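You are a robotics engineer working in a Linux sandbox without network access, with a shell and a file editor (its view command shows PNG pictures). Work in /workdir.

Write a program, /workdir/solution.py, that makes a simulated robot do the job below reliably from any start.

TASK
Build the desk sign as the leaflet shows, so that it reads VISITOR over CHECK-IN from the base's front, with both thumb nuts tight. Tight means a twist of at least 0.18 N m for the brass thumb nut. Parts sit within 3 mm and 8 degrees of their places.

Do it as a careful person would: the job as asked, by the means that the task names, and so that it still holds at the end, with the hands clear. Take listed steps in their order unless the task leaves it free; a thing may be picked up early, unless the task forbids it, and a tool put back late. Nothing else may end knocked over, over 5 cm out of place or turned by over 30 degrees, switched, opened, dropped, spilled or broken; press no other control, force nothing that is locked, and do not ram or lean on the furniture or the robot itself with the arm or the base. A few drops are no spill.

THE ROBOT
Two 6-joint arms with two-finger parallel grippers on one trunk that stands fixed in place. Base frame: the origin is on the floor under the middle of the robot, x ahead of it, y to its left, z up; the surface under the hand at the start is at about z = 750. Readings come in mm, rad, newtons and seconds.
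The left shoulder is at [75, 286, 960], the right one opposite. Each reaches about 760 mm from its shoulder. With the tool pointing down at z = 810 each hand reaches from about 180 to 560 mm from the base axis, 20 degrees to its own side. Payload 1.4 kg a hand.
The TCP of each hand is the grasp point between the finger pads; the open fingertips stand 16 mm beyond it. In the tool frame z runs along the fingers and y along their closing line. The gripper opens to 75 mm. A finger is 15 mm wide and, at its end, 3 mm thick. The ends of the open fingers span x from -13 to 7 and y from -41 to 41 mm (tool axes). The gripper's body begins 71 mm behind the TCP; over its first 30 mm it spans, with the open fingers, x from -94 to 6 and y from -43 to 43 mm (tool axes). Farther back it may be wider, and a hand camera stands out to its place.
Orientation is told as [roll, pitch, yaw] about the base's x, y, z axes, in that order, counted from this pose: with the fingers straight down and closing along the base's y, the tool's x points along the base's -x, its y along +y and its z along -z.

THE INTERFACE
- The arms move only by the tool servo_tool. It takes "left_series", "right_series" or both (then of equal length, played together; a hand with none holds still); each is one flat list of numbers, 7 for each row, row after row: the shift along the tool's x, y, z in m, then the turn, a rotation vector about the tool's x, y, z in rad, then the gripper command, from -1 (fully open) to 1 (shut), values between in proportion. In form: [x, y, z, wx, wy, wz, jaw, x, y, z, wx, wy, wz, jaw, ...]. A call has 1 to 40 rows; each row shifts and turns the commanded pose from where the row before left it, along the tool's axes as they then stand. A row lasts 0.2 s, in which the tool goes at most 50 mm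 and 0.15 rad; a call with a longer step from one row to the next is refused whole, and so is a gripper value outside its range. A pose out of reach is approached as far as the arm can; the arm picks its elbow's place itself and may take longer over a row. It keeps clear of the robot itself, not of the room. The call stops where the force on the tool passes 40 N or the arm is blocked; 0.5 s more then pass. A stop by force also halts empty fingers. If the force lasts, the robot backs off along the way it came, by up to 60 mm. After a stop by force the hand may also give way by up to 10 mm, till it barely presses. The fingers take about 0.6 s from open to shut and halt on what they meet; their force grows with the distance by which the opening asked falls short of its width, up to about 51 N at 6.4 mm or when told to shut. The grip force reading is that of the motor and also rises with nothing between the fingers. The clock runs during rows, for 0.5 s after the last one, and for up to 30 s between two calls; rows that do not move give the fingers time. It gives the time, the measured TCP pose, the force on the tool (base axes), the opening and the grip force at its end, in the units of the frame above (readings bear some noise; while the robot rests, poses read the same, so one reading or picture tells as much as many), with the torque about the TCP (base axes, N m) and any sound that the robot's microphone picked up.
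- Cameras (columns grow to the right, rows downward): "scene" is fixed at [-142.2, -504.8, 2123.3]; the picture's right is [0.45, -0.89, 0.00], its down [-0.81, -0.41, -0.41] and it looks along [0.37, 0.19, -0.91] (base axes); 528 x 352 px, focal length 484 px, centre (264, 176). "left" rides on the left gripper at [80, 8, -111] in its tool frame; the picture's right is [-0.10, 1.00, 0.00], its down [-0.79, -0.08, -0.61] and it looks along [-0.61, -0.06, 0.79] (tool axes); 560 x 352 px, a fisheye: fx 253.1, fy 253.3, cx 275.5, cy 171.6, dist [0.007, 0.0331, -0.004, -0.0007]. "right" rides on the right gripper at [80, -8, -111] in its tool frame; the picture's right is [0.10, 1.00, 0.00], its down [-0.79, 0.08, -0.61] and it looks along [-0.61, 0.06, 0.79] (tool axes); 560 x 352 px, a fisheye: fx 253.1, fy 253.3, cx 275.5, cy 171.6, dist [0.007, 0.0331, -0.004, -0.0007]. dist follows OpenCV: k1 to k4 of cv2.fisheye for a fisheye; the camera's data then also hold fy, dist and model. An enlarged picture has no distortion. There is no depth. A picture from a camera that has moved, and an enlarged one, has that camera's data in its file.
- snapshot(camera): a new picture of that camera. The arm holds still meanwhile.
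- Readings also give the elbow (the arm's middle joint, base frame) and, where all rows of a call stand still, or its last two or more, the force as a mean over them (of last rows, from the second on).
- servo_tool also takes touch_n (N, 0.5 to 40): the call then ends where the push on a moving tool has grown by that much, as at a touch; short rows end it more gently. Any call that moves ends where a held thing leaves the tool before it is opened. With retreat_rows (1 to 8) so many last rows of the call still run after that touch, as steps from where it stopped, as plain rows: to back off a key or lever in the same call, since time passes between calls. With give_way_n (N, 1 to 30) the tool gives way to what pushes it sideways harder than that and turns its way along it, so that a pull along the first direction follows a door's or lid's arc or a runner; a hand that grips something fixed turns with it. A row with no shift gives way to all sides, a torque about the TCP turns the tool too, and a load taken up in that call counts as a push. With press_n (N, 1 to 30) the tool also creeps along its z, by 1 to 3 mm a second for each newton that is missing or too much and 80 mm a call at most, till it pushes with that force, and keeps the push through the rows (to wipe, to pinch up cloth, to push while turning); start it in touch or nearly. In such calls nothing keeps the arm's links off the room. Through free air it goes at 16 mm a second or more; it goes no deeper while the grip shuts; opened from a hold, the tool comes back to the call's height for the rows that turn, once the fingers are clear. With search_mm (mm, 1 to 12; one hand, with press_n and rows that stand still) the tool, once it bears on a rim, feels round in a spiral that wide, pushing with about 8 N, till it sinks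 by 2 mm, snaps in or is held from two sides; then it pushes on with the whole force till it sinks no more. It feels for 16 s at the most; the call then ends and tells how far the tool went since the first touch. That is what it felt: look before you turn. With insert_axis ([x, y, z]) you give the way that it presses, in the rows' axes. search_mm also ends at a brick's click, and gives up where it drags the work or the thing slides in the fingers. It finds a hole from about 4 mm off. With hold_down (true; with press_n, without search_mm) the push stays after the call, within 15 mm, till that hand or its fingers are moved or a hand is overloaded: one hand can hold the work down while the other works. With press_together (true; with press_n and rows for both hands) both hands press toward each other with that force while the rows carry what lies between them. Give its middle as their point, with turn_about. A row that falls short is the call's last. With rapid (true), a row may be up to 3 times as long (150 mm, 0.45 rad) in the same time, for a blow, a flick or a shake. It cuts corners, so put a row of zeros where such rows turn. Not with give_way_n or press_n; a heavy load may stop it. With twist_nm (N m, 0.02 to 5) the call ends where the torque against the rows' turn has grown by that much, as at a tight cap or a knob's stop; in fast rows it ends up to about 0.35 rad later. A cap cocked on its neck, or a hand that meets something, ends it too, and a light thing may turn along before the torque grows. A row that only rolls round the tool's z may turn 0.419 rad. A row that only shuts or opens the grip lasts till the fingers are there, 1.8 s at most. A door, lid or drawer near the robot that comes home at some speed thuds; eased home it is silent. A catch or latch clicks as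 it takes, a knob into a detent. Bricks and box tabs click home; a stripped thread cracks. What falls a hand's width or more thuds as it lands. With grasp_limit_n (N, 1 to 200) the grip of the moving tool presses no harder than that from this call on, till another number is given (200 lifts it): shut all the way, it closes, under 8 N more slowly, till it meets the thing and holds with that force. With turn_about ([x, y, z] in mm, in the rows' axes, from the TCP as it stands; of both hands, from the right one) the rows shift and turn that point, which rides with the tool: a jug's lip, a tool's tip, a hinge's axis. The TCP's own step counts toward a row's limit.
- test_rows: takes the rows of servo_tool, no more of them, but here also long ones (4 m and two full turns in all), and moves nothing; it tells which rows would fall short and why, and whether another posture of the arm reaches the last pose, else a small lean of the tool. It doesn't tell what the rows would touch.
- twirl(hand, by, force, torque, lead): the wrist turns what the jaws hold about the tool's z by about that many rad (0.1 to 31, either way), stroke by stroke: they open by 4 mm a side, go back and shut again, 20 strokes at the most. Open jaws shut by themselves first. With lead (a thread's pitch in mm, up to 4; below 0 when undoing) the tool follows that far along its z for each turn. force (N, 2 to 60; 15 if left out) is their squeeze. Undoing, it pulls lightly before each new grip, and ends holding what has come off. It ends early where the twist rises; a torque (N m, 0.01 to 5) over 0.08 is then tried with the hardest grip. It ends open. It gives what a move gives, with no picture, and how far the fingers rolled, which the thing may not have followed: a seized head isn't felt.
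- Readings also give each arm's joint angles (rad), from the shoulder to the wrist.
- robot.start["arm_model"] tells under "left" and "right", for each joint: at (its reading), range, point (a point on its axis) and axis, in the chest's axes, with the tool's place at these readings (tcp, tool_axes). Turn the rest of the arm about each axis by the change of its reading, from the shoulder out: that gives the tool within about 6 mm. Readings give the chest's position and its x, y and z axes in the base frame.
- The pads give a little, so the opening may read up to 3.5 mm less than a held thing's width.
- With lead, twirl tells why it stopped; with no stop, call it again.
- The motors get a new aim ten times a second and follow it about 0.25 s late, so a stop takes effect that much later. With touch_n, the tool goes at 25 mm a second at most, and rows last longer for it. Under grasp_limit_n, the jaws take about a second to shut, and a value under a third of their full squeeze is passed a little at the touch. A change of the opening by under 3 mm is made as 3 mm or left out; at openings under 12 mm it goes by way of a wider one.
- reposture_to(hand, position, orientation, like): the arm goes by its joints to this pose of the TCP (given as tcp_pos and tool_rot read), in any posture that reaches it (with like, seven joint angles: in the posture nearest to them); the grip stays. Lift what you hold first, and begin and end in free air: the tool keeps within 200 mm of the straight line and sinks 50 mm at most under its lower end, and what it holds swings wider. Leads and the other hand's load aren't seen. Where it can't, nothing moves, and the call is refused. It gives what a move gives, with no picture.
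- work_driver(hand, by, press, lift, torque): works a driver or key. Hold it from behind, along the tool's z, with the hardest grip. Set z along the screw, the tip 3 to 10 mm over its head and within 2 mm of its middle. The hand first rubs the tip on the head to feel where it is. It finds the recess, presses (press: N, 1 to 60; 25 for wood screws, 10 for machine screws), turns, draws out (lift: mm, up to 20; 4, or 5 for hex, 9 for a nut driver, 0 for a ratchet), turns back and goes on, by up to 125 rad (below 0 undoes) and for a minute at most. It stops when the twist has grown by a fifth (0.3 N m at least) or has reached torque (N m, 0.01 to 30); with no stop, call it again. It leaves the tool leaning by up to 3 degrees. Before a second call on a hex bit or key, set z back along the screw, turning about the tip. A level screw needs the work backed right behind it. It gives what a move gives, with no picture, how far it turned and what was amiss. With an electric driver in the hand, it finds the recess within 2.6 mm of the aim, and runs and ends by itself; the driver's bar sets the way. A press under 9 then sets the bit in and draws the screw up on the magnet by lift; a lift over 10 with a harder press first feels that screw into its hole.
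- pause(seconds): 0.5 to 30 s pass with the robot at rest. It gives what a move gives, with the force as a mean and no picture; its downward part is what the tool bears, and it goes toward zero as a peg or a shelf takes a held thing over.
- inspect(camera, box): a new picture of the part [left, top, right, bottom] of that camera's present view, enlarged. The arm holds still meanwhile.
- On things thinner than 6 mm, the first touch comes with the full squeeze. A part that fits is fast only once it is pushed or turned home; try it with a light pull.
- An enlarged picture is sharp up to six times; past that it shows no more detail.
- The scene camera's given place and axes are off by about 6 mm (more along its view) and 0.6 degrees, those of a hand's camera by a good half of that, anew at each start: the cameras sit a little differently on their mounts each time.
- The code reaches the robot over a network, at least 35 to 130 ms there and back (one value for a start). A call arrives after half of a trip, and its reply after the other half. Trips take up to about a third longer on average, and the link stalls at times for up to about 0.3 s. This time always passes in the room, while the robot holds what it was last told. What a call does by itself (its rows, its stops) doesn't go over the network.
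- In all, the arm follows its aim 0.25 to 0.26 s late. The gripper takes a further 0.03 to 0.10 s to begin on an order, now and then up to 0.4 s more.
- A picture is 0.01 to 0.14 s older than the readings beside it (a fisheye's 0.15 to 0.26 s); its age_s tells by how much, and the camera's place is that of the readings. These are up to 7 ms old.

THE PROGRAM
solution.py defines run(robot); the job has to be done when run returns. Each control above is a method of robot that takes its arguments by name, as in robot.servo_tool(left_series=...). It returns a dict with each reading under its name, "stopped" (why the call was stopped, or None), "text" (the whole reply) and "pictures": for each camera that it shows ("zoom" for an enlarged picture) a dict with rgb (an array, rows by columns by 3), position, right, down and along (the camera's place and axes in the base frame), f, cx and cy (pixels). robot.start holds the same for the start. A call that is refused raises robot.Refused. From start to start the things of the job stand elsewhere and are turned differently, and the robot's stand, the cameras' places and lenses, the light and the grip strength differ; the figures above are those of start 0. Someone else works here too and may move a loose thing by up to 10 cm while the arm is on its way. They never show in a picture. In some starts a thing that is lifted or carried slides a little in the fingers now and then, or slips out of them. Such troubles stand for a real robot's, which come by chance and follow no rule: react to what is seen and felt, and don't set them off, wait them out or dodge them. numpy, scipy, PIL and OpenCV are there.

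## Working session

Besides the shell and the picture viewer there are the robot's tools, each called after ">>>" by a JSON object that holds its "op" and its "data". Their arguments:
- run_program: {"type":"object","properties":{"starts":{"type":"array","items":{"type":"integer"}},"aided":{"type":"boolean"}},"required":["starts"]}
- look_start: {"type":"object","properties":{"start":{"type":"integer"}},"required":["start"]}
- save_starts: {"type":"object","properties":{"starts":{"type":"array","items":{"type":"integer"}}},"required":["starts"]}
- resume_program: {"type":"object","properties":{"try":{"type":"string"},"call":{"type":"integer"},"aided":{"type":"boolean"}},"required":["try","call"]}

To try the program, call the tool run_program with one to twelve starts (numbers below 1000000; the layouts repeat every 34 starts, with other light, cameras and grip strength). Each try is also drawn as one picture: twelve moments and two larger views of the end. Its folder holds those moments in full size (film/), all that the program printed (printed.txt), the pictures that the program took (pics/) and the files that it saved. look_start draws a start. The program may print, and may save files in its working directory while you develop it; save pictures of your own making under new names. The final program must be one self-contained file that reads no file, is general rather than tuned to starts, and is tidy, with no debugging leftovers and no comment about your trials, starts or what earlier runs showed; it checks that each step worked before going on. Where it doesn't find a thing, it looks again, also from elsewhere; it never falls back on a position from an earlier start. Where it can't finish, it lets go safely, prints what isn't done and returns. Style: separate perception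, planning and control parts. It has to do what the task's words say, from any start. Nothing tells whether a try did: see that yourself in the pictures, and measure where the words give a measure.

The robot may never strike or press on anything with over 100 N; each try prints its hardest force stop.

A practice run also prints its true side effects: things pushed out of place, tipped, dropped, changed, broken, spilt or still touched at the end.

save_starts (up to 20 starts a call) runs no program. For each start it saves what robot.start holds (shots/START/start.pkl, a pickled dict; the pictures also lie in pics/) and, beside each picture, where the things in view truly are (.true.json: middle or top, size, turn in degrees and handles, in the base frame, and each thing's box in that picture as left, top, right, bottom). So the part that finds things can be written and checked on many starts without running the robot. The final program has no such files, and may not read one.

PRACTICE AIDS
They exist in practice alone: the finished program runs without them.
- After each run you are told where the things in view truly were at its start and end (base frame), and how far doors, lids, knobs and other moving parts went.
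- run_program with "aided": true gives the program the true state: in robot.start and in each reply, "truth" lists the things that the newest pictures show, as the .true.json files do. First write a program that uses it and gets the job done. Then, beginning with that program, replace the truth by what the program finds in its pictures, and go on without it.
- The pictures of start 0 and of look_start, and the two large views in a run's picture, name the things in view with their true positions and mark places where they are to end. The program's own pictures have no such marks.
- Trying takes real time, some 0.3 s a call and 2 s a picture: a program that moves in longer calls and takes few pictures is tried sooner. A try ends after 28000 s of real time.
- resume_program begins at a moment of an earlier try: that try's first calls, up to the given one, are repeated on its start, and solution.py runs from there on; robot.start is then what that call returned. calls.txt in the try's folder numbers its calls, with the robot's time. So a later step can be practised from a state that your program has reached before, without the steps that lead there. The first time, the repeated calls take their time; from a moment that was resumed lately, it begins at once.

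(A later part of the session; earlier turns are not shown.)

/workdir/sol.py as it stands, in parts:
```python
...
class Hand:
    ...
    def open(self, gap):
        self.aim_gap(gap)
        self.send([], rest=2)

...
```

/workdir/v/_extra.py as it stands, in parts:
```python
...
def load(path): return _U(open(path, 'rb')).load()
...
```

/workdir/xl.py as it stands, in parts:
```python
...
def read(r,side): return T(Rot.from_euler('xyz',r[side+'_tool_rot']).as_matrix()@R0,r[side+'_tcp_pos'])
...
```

```bash
cd /workdir && cat > ih4.py <<'E'
import pickle,numpy as np,itertools
from scipy.optimize import differential_evolution
for gz in ('0.0','0.15'):
    R=pickle.load(open(f'v/ih3_{gz}.pkl','rb'))
    def ev(rule):
        o=[]
        for m,A in R.items():
            e,good,exp,tu,x,z,blue,warm,side=np.moveaxis(A,2,0); k=rule(good,np.maximum(exp,1),np.abs(tu),np.hypot(x,z),blue,warm,side); ee=e[np.arange(len(e)),k]
            o+= [(ee>2.5).mean(),(ee>5).mean()]
        return np.round(o,3)
    def old(good,exp,tu,mv,blue,warm,side,th=.7):
        f=good/exp; k=1+f[:,1:].argmax(1); return np.where((f[:,0]<th)&(f[np.arange(len(f)),k]>f[:,0]+.1),k,0)
    print(gz,'oracle',[ (A[:,:,0].min(1)>2.5).mean().round(3) for A in R.values()])
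    print('old',ev(old)); print('old.55',ev(lambda *a:old(*a,th=.55)))
    def mk(p):
        def rule(good,exp,tu,mv,blue,warm,side):
            s=good/exp-p[0]*tu-p[1]*mv+p[2]*good/100+p[3]*blue-p[4]*warm+p[5]*side/100; s[:,0]+=p[6]
            return np.where(good[:,0]/exp[:,0]>p[7],0,s.argmax(1))
        return rule
    for p in ([.01,.01,0,0,0,0,.1,.7],[.005,.01,.3,0,0,0,.1,.7],[.005,.005,.3,0,1,0,.1,.7],[.005,.005,.3,.3,1,0,.1,.8]): print(p,ev(mk(p)))
    r=differential_evolution(lambda p: ev(mk(p))@[4,8,.5,1,.3,.6],[(0,.03),(0,.03),(0,1.5),(0,1),(0,3),(0,2),(0,.4),(.5,.95)],maxiter=40,seed=0,polish=False)
    print(r.x.round(3),ev(mk(r.x)))
E
python ih4.py
```

```text
0.0 oracle [np.float64(0.0), np.float64(0.026), np.float64(0.035)]
old [0.029 0.029 0.193 0.088 0.198 0.151]
old.55 [0.015 0.003 0.281 0.149 0.302 0.256]
[0.01, 0.01, 0, 0, 0, 0, 0.1, 0.7] [0.009 0.009 0.149 0.044 0.256 0.174]
[0.005, 0.01, 0.3, 0, 0, 0, 0.1, 0.7] [0.012 0.012 0.149 0.053 0.233 0.151]
[0.005, 0.005, 0.3, 0, 1, 0, 0.1, 0.7] [0.02  0.018 0.158 0.053 0.221 0.14 ]
[0.005, 0.005, 0.3, 0.3, 1, 0, 0.1, 0.8] [0.032 0.023 0.123 0.035 0.174 0.105]
[0.015 0.026 1.384 0.908 1.273 0.105 0.118 0.691] [0.006 0.003 0.132 0.026 0.209 0.14 ]
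0.15 oracle [np.float64(0.0), np.float64(0.026), np.float64(0.047)]
old [0.02  0.02  0.202 0.079 0.256 0.186]
old.55 [0.015 0.003 0.281 0.149 0.349 0.279]
[0.01, 0.01, 0, 0, 0, 0, 0.1, 0.7] [0.012 0.012 0.167 0.035 0.279 0.209]
[0.005, 0.01, 0.3, 0, 0, 0, 0.1, 0.7] [0.009 0.009 0.149 0.035 0.221 0.151]
[0.005, 0.005, 0.3, 0, 1, 0, 0.1, 0.7] [0.012 0.009 0.158 0.035 0.198 0.128]
[0.005, 0.005, 0.3, 0.3, 1, 0, 0.1, 0.8] [0.02  0.015 0.123 0.018 0.174 0.093]
[0.016 0.013 0.743 0.375 0.684 0.112 0.062 0.686] [0.003 0.003 0.123 0.018 0.186 0.116]
```

```bash
cd /workdir && python - <<'E'
s=open('ih4.py').read()
s=s[:s.index("    for p in (")]+'''    for k in (.01,.013,.016):
      for gd in (0,.7):
        for b,w in ((0,0),(.4,0),(.4,.7),(.8,0)): p=[k,k,gd,b,w,0,.05,.7]; print(p,ev(mk(p)))
'''
exec(s)
E
```

```text
0.0 oracle [np.float64(0.0), np.float64(0.026), np.float64(0.035)]
old [0.029 0.029 0.193 0.088 0.198 0.151]
old.55 [0.015 0.003 0.281 0.149 0.302 0.256]
[0.01, 0.01, 0, 0, 0, 0, 0.05, 0.7] [0.018 0.012 0.132 0.035 0.256 0.174]
[0.01, 0.01, 0, 0.4, 0, 0, 0.05, 0.7] [0.018 0.012 0.132 0.035 0.233 0.151]
[0.01, 0.01, 0, 0.4, 0.7, 0, 0.05, 0.7] [0.02  0.015 0.14  0.035 0.209 0.128]
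[0.01, 0.01, 0, 0.8, 0, 0, 0.05, 0.7] [0.018 0.012 0.14  0.035 0.209 0.128]
[0.01, 0.01, 0.7, 0, 0, 0, 0.05, 0.7] [0.015 0.012 0.123 0.026 0.221 0.14 ]
[0.01, 0.01, 0.7, 0.4, 0, 0, 0.05, 0.7] [0.015 0.012 0.132 0.026 0.221 0.128]
[0.01, 0.01, 0.7, 0.4, 0.7, 0, 0.05, 0.7] [0.015 0.012 0.132 0.026 0.233 0.14 ]
[0.01, 0.01, 0.7, 0.8, 0, 0, 0.05, 0.7] [0.015 0.012 0.14  0.035 0.221 0.128]
[0.013, 0.013, 0, 0, 0, 0, 0.05, 0.7] [0.012 0.006 0.132 0.035 0.291 0.209]
[0.013, 0.013, 0, 0.4, 0, 0, 0.05, 0.7] [0.009 0.006 0.132 0.035 0.267 0.186]
[0.013, 0.013, 0, 0.4, 0.7, 0, 0.05, 0.7] [0.006 0.003 0.14  0.035 0.267 0.186]
[0.013, 0.013, 0, 0.8, 0, 0, 0.05, 0.7] [0.012 0.009 0.14  0.035 0.244 0.163]
[0.013, 0.013, 0.7, 0, 0, 0, 0.05, 0.7] [0.015 0.012 0.123 0.026 0.233 0.151]
[0.013, 0.013, 0.7, 0.4, 0, 0, 0.05, 0.7] [0.015 0.012 0.132 0.026 0.221 0.14 ]
[0.013, 0.013, 0.7, 0.4, 0.7, 0, 0.05, 0.7] [0.015 0.012 0.132 0.026 0.221 0.14 ]
[0.013, 0.013, 0.7, 0.8, 0, 0, 0.05, 0.7] [0.015 0.012 0.132 0.026 0.233 0.14 ]
[0.016, 0.016, 0, 0, 0, 0, 0.05, 0.7] [0.006 0.003 0.132 0.035 0.314 0.244]
[0.016, 0.016, 0, 0.4, 0, 0, 0.05, 0.7] [0.006 0.003 0.132 0.035 0.314 0.233]
[0.016, 0.016, 0, 0.4, 0.7, 0, 0.05, 0.7] [0.006 0.003 0.14  0.035 0.314 0.233]
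[0.016, 0.016, 0, 0.8, 0, 0, 0.05, 0.7] [0.006 0.003 0.14  0.035 0.291 0.209]
[0.016, 0.016, 0.7, 0, 0, 0, 0.05, 0.7] [0.009 0.006 0.123 0.026 0.267 0.174]
[0.016, 0.016, 0.7, 0.4, 0, 0, 0.05, 0.7] [0.012 0.009 0.132 0.026 0.221 0.14 ]
[0.016, 0.016, 0.7, 0.4, 0.7, 0, 0.05, 0.7] [0.012 0.009 0.132 0.026 0.221 0.14 ]
[0.016, 0.016, 0.7, 0.8, 0, 0, 0.05, 0.7] [0.012 0.009 0.132 0.026 0.233 0.14 ]
0.15 oracle [np.float64(0.0), np.float64(0.026), np.float64(0.047)]
old [0.02  0.02  0.202 0.079 0.256 0.186]
old.55 [0.015 0.003 0.281 0.149 0.349 0.279]
[0.01, 0.01, 0, 0, 0, 0, 0.05, 0.7] [0.018 0.012 0.149 0.026 0.279 0.209]
[0.01, 0.01, 0, 0.4, 0, 0, 0.05, 0.7] [0.018 0.012 0.149 0.026 0.244 0.151]
[0.01, 0.01, 0, 0.4, 0.7, 0, 0.05, 0.7] [0.018 0.012 0.158 0.026 0.221 0.128]
[0.01, 0.01, 0, 0.8, 0, 0, 0.05, 0.7] [0.018 0.012 0.158 0.026 0.221 0.128]
[0.01, 0.01, 0.7, 0, 0, 0, 0.05, 0.7] [0.012 0.009 0.114 0.018 0.198 0.128]
[0.01, 0.01, 0.7, 0.4, 0, 0, 0.05, 0.7] [0.012 0.009 0.123 0.018 0.198 0.116]
[0.01, 0.01, 0.7, 0.4, 0.7, 0, 0.05, 0.7] [0.012 0.009 0.123 0.018 0.198 0.116]
[0.01, 0.01, 0.7, 0.8, 0, 0, 0.05, 0.7] [0.012 0.009 0.123 0.018 0.198 0.116]
[0.013, 0.013, 0, 0, 0, 0, 0.05, 0.7] [0.018 0.012 0.14  0.018 0.326 0.256]
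[0.013, 0.013, 0, 0.4, 0, 0, 0.05, 0.7] [0.015 0.012 0.14  0.018 0.267 0.186]
[0.013, 0.013, 0, 0.4, 0.7, 0, 0.05, 0.7] [0.015 0.012 0.149 0.018 0.256 0.174]
[0.013, 0.013, 0, 0.8, 0, 0, 0.05, 0.7] [0.015 0.012 0.149 0.018 0.244 0.163]
[0.013, 0.013, 0.7, 0, 0, 0, 0.05, 0.7] [0.012 0.009 0.114 0.018 0.209 0.14 ]
[0.013, 0.013, 0.7, 0.4, 0, 0, 0.05, 0.7] [0.012 0.009 0.123 0.018 0.186 0.116]
[0.013, 0.013, 0.7, 0.4, 0.7, 0, 0.05, 0.7] [0.009 0.006 0.123 0.018 0.186 0.116]
[0.013, 0.013, 0.7, 0.8, 0, 0, 0.05, 0.7] [0.009 0.006 0.123 0.018 0.198 0.116]
[0.016, 0.016, 0, 0, 0, 0, 0.05, 0.7] [0.009 0.006 0.149 0.035 0.337 0.267]
[0.016, 0.016, 0, 0.4, 0, 0, 0.05, 0.7] [0.009 0.006 0.14  0.026 0.314 0.233]
[0.016, 0.016, 0, 0.4, 0.7, 0, 0.05, 0.7] [0.009 0.006 0.149 0.026 0.302 0.221]
[0.016, 0.016, 0, 0.8, 0, 0, 0.05, 0.7] [0.012 0.009 0.149 0.026 0.291 0.198]
[0.016, 0.016, 0.7, 0, 0, 0, 0.05, 0.7] [0.009 0.006 0.114 0.018 0.256 0.174]
[0.016, 0.016, 0.7, 0.4, 0, 0, 0.05, 0.7] [0.009 0.006 0.123 0.018 0.198 0.128]
[0.016, 0.016, 0.7, 0.4, 0.7, 0, 0.05, 0.7] [0.009 0.006 0.123 0.018 0.198 0.128]
[0.016, 0.016, 0.7, 0.8, 0, 0, 0.05, 0.7] [0.009 0.006 0.123 0.018 0.198 0.116]
```

```bash
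cd /workdir && cat src/50_find.py && sed -n 56,102p src/75_grasps.py
```

```text
# ======================================================================================
# Perception: finding the things
# ======================================================================================

WORK_LOW, WORK_HIGH = np.array([100.0, -860.0]), np.array([800.0, 600.0])


def level_grid(height, step, low=WORK_LOW, high=WORK_HIGH):
    x, y = np.meshgrid(np.arange(low[0], high[0], step), np.arange(low[1], high[1], step),
                       indexing="ij")
    return np.stack([x, y, np.full_like(x, height)], -1)


def poll(pictures, name, points, far=480.0, things=()):
    """In how many pictures each point is seen, and in what share of them it has that colour."""
    views, hits = np.zeros(points.shape[:-1]), np.zeros(points.shape[:-1])
    for picture in pictures:
        near = ((points - picture.eye)**2).sum(-1) < far**2
        if near.any():
            seen, hit = picture.shows(name, points[near])
            clear = ~picture.hidden(points[near], things)
            views[near] += seen & clear
            hits[near] += hit & clear
    return views, hits / np.maximum(views, 1)


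def shades(pictures, points, far):
    """The log brightness of the points in each picture, masked where they aren't seen."""
    layers = []
    for picture in pictures:
        seen = picture.shows("open", points)[0] & (((points - picture.eye)**2).sum(-1) < far**2)
        grey = np.log(sample(picture.rgb.mean(2), picture.project(points)) + 6)
        layers.append(np.ma.array(grey, mask=~seen))
    return np.ma.stack(layers)


def match_pattern(evidence, grid, pattern, yaws, apart, count):
    """The best poses on the desk of a pattern in a map, with their scores."""
    step = grid[1, 0, 0] - grid[0, 0, 0]
    offsets = level_grid(0, step, (-190, -190), (190.5, 190.5))
    best, turn = np.full(evidence.shape, -np.inf), np.zeros(evidence.shape)
    for yaw in yaws:
        kernel = sum(weight * region / region.sum() for weight, region
                     in pattern(*np.moveaxis(offsets @ rot_z(yaw), 2, 0)[:2]))
        score = cv2.filter2D(evidence.astype(np.float32), -1, kernel.astype(np.float32),
                             borderType=cv2.BORDER_CONSTANT)
        turn[score > best] = yaw
        best = np.maximum(best, score)
    matches = []
    for _ in range(count):
        cell = np.unravel_index(best.argmax(), best.shape)
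        pose = frame(rot_z(turn[cell]), (*grid[cell][:2], DESK))
        matches.append((best[cell], pose))
        best[np.all(np.abs(transform(inverse(pose), grid)[..., :2]) < apart, axis=-1)] = -np.inf
    return matches


def wood_strips(pictures, half_width, height, yaws):
    """Poses on the desk of the long wooden strips, the most distinct first."""
    def pattern(x, y):
        across, along = np.abs(x) - half_width, np.abs(y) - HALF_LENGTH
        return ((1.0, (across < 0) & (along < 0)), (-0.8, (np.abs(across - 11) < 9) & (along < 0)),
                (-0.2, (across < 0) & (np.abs(along - 11) < 9)))

    grid = level_grid(DESK + height, 2.0)
    near_views, near_share = poll(pictures, "wood", grid)
    views, share = poll(pictures, "wood", grid, 750.0)
    evidence = (2 * np.where(near_views > 0, near_share, share) - 1) * (views > 0)
    return [pose for score, pose in match_pattern(evidence, grid, pattern, yaws, (24, 300), 6)
            if score > 0.6]


def find_base(pictures):
    """The strip that bears the posts."""
    def post_score(pose):
        scores = []
        for post in Base.posts:
            around = level_grid(0, 3.0, (-9, -9), (10, 10)) + (*post, 0)
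            points = transform(pose, around[:, :, None] + np.arange(30, 110, 10)[:, None] * UP)
            scores.append(poll(pictures, "brass", points)[1].mean(-1).max())
        return max(scores) + min(scores)

    strips = wood_strips(pictures, 20, BASE_TOP - 6, np.arange(-45, 46, 1.5) * DEG)
    scores = [post_score(pose) for pose in strips]
    return Base(strips[np.argmax(scores)]) if scores and max(scores) > 0.5 else None


def find_rails(pictures, base):
    """The rails that lie about: for each kind the one that fits best."""
    found = {}
    for pose in wood_strips(pictures, 14, 20, np.arange(-90, 90, 1.5) * DEG):
        if np.abs(transform(inverse(base.pose), pose[:3, 3])[0]) < 25:
            continue
        rails = [Rail(raised(pose, 14), slotted) for slotted in (False, True)]
        fits = [refine(rail, pictures, [base], (8, 5, 3, 2), LEVEL, 650) for rail in rails]
        slotted = int(fits[1] > 0.6 and fits[1] > fits[0] - 0.15)
        if fits[slotted] > max(0.5, found.get(slotted, (0,))[0]):
            found[slotted] = fits[slotted], rails[slotted]
    return [rail for _, rail in found.values()]


def find_trays(pictures):
    def pattern(x, y):
        inside = np.maximum(np.abs(x) - 100, np.abs(y) - 85)
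        slot = np.min([np.maximum(np.abs(x - a) - 6.5, np.abs(y - b) - 15.5) for a, b in Tray.slots], 0)
        return ((-1.0, slot < 0), (1.0, (slot > 1) & (slot < 8)),
                (1.0, np.abs(inside + 4) < 3), (-1.0, np.abs(inside - 4) < 3))

    grid = level_grid(DESK + TRAY_TOP, 2.0)
    layers = shades(pictures, grid, 430.0)
    detail = np.ma.stack([layer - cv2.blur(layer.data, (15, 15)) for layer in layers])
    evidence = np.clip(detail.mean(0).filled(0), -0.12, 0.12)
    matches = match_pattern(evidence, grid, pattern, np.arange(-30, 31, 1.5) * DEG, (170, 150), 2)
    return [Tray(pose) for score, pose in matches if score > 0.1]


def find_leaflet(pictures, base):
    """The leaning plane behind the base that shows the leaflet's dark plan of the sign."""
    def board(x, y, yaw):
        return base.pose @ frame(rot_z(yaw), (x, y, 0))

    step, low = 4.0, np.array([130.0, -330.0, 0.0])
    volume = np.stack([level_grid(z, step, low[:2], (450, 260)) for z in np.arange(0, 84, step)], 2)
    layers = shades(pictures, transform(base.pose, volume), 620.0)
    shade = (layers - np.ma.median(layers.reshape(len(layers), -1), axis=1)[:, None, None, None])
    shade = shade.mean(0).filled(0)
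    y, z = (a.ravel() for a in np.meshgrid(np.arange(-215, -4, 5.0), np.arange(18, 90, 3.0)))
    border = (np.abs(np.c_[y, z] - Leaflet.plan_middle[1:]) - Leaflet.plan_half[1:]).max(1)
    dark, light = np.abs(border + 4) < 3, np.abs(border - 5) < 4
    probes = transform(Leaflet.face, np.c_[0 * y, y, z][dark | light])
    weights = (light / light.sum() - dark / dark.sum())[dark | light]
    places = level_grid(0, 3.0, (150, -90), (350, 110)).reshape(-1, 3)
    results = []
    for yaw in np.arange(-20, 21, 2) * DEG:
        cells = (places[:, None] + probes @ rot_z(yaw).T - low) / step
        scores = ndimage.map_coordinates(shade, np.moveaxis(cells, 2, 0), order=1) @ weights
        results.append((scores.max(), *places[scores.argmax(), :2], yaw))
    score, *where = max(results)
    if score < 0.25:
        return None
    leaflet = Leaflet(board(*where))
    refine(leaflet, pictures, [base], (8, 5, 3, 2), ON_LEVEL, 650)
    return leaflet


def settled(pose, within=5 * DEG):
    """The pose set level if it is nearly so, and whether it was."""
    axis = np.abs(pose[2, :3]).argmax()
    upright = pose[:3, axis] * np.sign(pose[2, axis])
    if upright[2] < np.cos(within):
        return pose, False
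    turn = unit(np.cross(upright, UP)) * np.arccos(min(upright[2], 1))
    return nudged(pose, np.r_[turn, 0, 0, 0]), True


def coloured_spots(pictures, colour, known, heights):
    """Spots that have the colour in nearly all the pictures that show them."""
    spots = []
    for height in heights:
        grid = level_grid(DESK + height, 3.0)
        views, share = poll(pictures, colour, grid, 520.0)
        marked = (views >= 2) & (share > 0.65)
        for thing in known:
            marked[marked] = thing.distance(grid[marked]) > 5
        labels = ndimage.label(marked)[0]
        weight = ndimage.uniform_filter(marked * 1.0, 5) * marked
        while weight.max() > 0.35:
            cell = np.unravel_index(weight.argmax(), weight.shape)
            around = (np.linalg.norm(grid - grid[cell], axis=-1) < 30) & (labels == labels[cell])
            spot = grid[around].mean(0)
            weight[around] = 0
            if all(np.linalg.norm((spot - other)[:2]) > 22 for other in spots):
                spots.append(spot)
    return spots


class Hull:
    """The volume around a spot that has a colour in all pictures."""

    STEP = 2.5

    def __init__(self, pictures, colour, spot):
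        self.low = np.r_[spot[:2] - 50, DESK - 10]
        heights = np.arange(self.low[2], spot[2] + 55, self.STEP)
        volume = np.stack([level_grid(z, self.STEP, self.low, self.low + 101) for z in heights], 2)
        self.share = np.clip((poll(pictures, colour, volume, 520.0)[1] - 0.4) / 0.5, 0, 1)

    def fill(self, inside, shell, axes, origins):
        """For many poses, how well a shape's inner points are in and its outer points are out."""
        points = np.einsum("nij,pj->inp", axes, np.r_[inside, shell]) + origins.T[:, :, None]
        values = ndimage.map_coordinates(self.share, (points - self.low[:, None, None]) / self.STEP,
                                         order=1)
        sunk = np.maximum(DESK + 1 - points[2, :, :len(inside)].min(1), 0)
        return values[:, :len(inside)].mean(1) - 0.7 * values[:, len(inside):].mean(1) - 0.05 * sunk

    def best_pose(self, inside, shell, axes, origins, spread):
        """Improve the best of these poses by random steps; gives its score and the pose."""
        random = np.random.default_rng(0)
        for scale in (1, 0.8, 0.6, 0.4, 0.25):
            parents = np.repeat(np.argsort(-self.fill(inside, shell, axes, origins))[:5], 30)
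            steps = random.normal(0, scale, (len(parents), 6)) * spread
            steps[::30] = 0
            axes = Rotation.from_rotvec(steps[:, :3]).as_matrix() @ axes[parents]
            origins = origins[parents] + steps[:, 3:]
        scores = self.fill(inside, shell, axes, origins)
        return scores.max(), frame(axes[scores.argmax()], origins[scores.argmax()])


def tile_guesses(hull, spot, plain):
    """Likely poses of a tile: standing, on its side, flat, and leaning."""
    lattice = np.array(list(itertools.product((-1, 0, 1), (-1, -0.4, 0.4, 1), (-1, -0.5, 0, 0.5, 1))))
    inside = lattice * (TILE / 2 - 2)
    shell = np.concatenate([np.where(np.arange(3) == k, lattice * (TILE / 2 + 3.5), inside)[
        np.abs(lattice[:, k]) == 1] for k in range(3)])
    random, count, level, leaning = np.random.default_rng(0), 500, [], []
    rests = [(np.eye(3), 26), (np.eye(3), 37), (np.eye(3), 46), (rot_x(np.pi / 2), 17), (rot_x(np.pi / 2), 27),
             (rot_y(np.pi / 2), 6), (rot_y(np.pi / 2), 17), (rot_y(np.pi / 2), 27)]
    for rest, height in rests[:1 if plain else None]:
        axes = Rotation.from_euler("z", random.uniform(0, np.pi, count)).as_matrix() @ rest
        origins = np.c_[spot[:2] + random.uniform(-13, 13, (count, 2)), np.full(count, DESK + height)]
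        level.append((*hull.best_pose(inside, shell, axes, origins, np.r_[0, 0, 0.15, 2.5, 2.5, 0]), LEVEL))
        if not plain and height < 30:
            leaning.append((*hull.best_pose(inside, shell, axes, origins, np.r_[[0.2] * 3, [3.0] * 3]), FREE))
    return level[:1] + sorted(level[1:], key=lambda g: -g[0]) + sorted(leaning, key=lambda g: -g[0])


def nut_guesses(hull, spot, plain):
    """Likely poses of a nut: upright, and with its axis in other directions."""
    inside = np.r_[circle(10.5, 6, 10), circle(10.5, -1, 10), circle(5, 3, 5), circle(7, -6, 8)]
    shell = np.r_[circle(16, 6, 12), circle(16, -1, 12), circle(7, 11, 6), circle(13, -7, 8),
                  circle(6, -11, 5)]
    random, count, guesses = np.random.default_rng(0), 200, []
    turns = [rot_z(yaw * DEG) @ rot_y(tilt * DEG)
             for tilt in (45, 90, 135) for yaw in range(0, 360, 45)] + [rot_y(np.pi)]
    for turn in [np.eye(3), *turns * (not plain)]:
        origins = np.c_[spot[:2] + random.uniform(-9, 9, (count, 2)), DESK + random.uniform(8, 32, count)]
        pose = hull.best_pose(inside, shell, np.tile(turn, (count, 1, 1)), origins, np.r_[0, 0, 0, 2, 2, 2])
        guesses.append((*pose, FREE if guesses else LEVEL))
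    return guesses[:1] + sorted(guesses[1:], key=lambda g: -g[0])[:12]


def fit_at(kind, pictures, spot, others, plain=False, wobble=None):
    """The tile or nut at a spot, with how well it agrees; the plainest pose that fits wins."""
    guess = tile_guesses if kind is Tile else nut_guesses
    guesses = guess(Hull(pictures, kind.colour, spot), spot, plain)
    top, best = max(guess[0] for guess in guesses), (0.0, None)
    for number, (score, pose, spread) in enumerate(guesses):
        if score < max(0.25, top - 0.25 if number else 0):
            continue
        thing = kind(pose)
        fit = refine(thing, pictures, others, (4, 2.5, 2), spread, wobble=wobble)
        if fit > best[0] + (0.06 if spread is FREE and best[1] and settled(best[1].pose)[1] else 0):
            best = fit, thing
        if best[0] > 0.78:
            break
    return best


def find_loose(kind, pictures, others, plain=False, least=0.3, wobble=None):
    """The tiles, or the nuts, that the pictures show besides those among the other things."""
    found = []
    known = [t for t in others if isinstance(t, (kind, Leaflet)) or (kind is Nut and isinstance(t, Base))]
    pictures = [picture.blind_to([t for t in others if isinstance(t, kind)]) for picture in pictures]
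    for spot in coloured_spots(pictures, kind.colour, known, (19, 8, 32)):
        if any(thing.distance(spot) < 3 for thing in found):
            continue
        fit, thing = fit_at(kind, pictures, spot, [*others, *found], plain, wobble)
        if fit > least and all(t.distance(thing.place) > 3 for t in [*found, *known]):
            found.append(thing)
    return found


def resting(thing):
    """What is expected of a thing's pose: level if it nearly is so, on the desk if near it."""
    pose, level = settled(thing.pose, 4 * DEG)
    if not level:
        return thing.pose, FREE
    lift = pose[2, 3] - DESK - (np.abs(pose[2, :3]) @ TILE / 2 if isinstance(thing, Tile) else 0)
    if isinstance(thing, Base) or (isinstance(thing, Tile) and abs(lift) < 2):
        return raised(pose, -lift), ON_LEVEL
    return pose, LEVEL


def sight_all(pictures, things, reach, others=()):
    return [p.sight(thing, reach, [*things, *others]) for p in pictures for thing in things
            if np.linalg.norm(p.eye - thing.place) < 480 + min(thing.radius, 170)]


def calibrate_arm(arm, pictures):
    """Fit one arm's errors to its own pictures; gives its fingers' sighting and its base."""
    def standing(tile):
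        return raised(settled(tile.pose)[0], SPOT_HEIGHT - 2 - tile.place[2]), UPRIGHT

    fingers = sight_fingers(arm, pictures)
    align_roughly(arm, pictures)
    tiles = find_loose(Tile, pictures, [], plain=True, least=0.4)
    for reach in (5, 4, 3):
        sightings = sight_all(pictures, tiles, reach)
        adjust([fingers, *sightings], {t: standing(t) for t in tiles}, [arm], tolerance=reach)
        tiles = [t for t in tiles if agreement([s for s in sightings if s.thing is t]) > 0.4]
    base = find_base(pictures)
    if base is not None:
        refine(base, pictures, tiles, (10, 6, 4), np.r_[[2 * DEG] * 3, [10.0] * 3], 700)
        level = frame(rot_z(heading(base.pose[:3, 0])), (*base.place[:2], DESK))
        for reach in (4, 3):
            loose = {base: (level, ON_LEVEL), **{t: standing(t) for t in tiles}}
            sightings = sight_all(pictures, [base, *tiles], reach)
            adjust([fingers, *sightings], loose, [arm], tolerance=reach)
        if agreement([s for s in sightings if s.thing is base]) < 0.3:
            base = None
    return fingers, base
        for flip in (1, -1):
            tool = grasp_frame(flip * UP, np.array([1, 0, 0]), np.array([beyond - 3, 0, 0]))
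            grasps.append(Grasp(tool, NUT_HEAD[2] - NUT_COLLAR[1], cost + 3))
    return grasps


def rail_grasps():
    """Grasps across a rail near its right end, with the camera on that end's side."""
    return [Grasp(shift(0, -along, depth) @ frame(rot_x(tilt * DEG) @ rot_z(np.pi / 2) @ FINGERS_DOWN)
                  @ shift(0, 0, -16), 28.0, abs(along - 115) / 12 + abs(tilt) / 20 + cost)
            for along in (70, 85, 100, 115, 124) for tilt in (-10, 0, 10, 20, 30)
            for depth, cost in ((-6, 0.0), (-2, 1.0), (2.5, 3.0))]


GRASPS = {Tile: tile_grasps(), Nut: nut_grasps(), Rail: rail_grasps()}

# By how many degrees a grasp may be skewed about the vertical, and about a level axis.
SKEWS = {Tile: ((-28, -14, 14, 28), (-8, 8)), Nut: ((-10, 10), ()), Rail: ((), (-10, -5, 5, 10))}

# How a part may be let go on the desk, how it then rests, and what that costs.
RESTS = {
    Tile: [(np.eye(3), np.eye(3), 0.0),
           *((turn(way * np.pi / 2),) * 2 + (6.0,) for turn in (rot_x, rot_y) for way in (-1, 1))],
    Nut: [(np.eye(3), np.eye(3), 0.0), *((rot_y(way * 15 * DEG), np.eye(3), 2.5) for way in (-1, 1)),
          *((rot_y(way * angle * DEG), rot_y(way * np.pi / 2), cost)
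            for way in (-1, 1) for angle, cost in ((90, 8.0), (102, 10.0)))],
    Rail: [(np.eye(3), np.eye(3), 0.0)]}


def skewed(grasp, thing):
    """The skewed variants of a grasp, for a thing as it lies. The pads square a tile only if
    they pinch its faces; else it stays as it is, held by two edges."""
    def variant(skew):
        cost, tool = grasp.cost + np.linalg.norm(skew) / (5 * DEG), frame(rotation(skew)) @ grasp.tool
        if isinstance(thing, Tile) and grasp.width > TILE[0]:
            return Grasp(tool, np.abs(tool[:3, 1]) @ np.minimum(TILE, np.where(
                np.abs(grasp.tool[:3, 1]) > 0.9, np.inf, PAD_LENGTH)), cost + 2)
        return Grasp(grasp.tool, grasp.width, cost, skew)

    up = thing.pose[2, :3]
    axes = up, np.cross(up, grasp.tool[:3, 1])
    return [variant(axis * angle * DEG) for axis, angles in zip(axes, SKEWS[type(thing)]) for angle in angles]


def rough_costs(arms, tools, poses):
    """About how awkward each arm's tool, given in a thing's frame, is at each of the thing's
    poses; this minds only the arm and the desk."""
```

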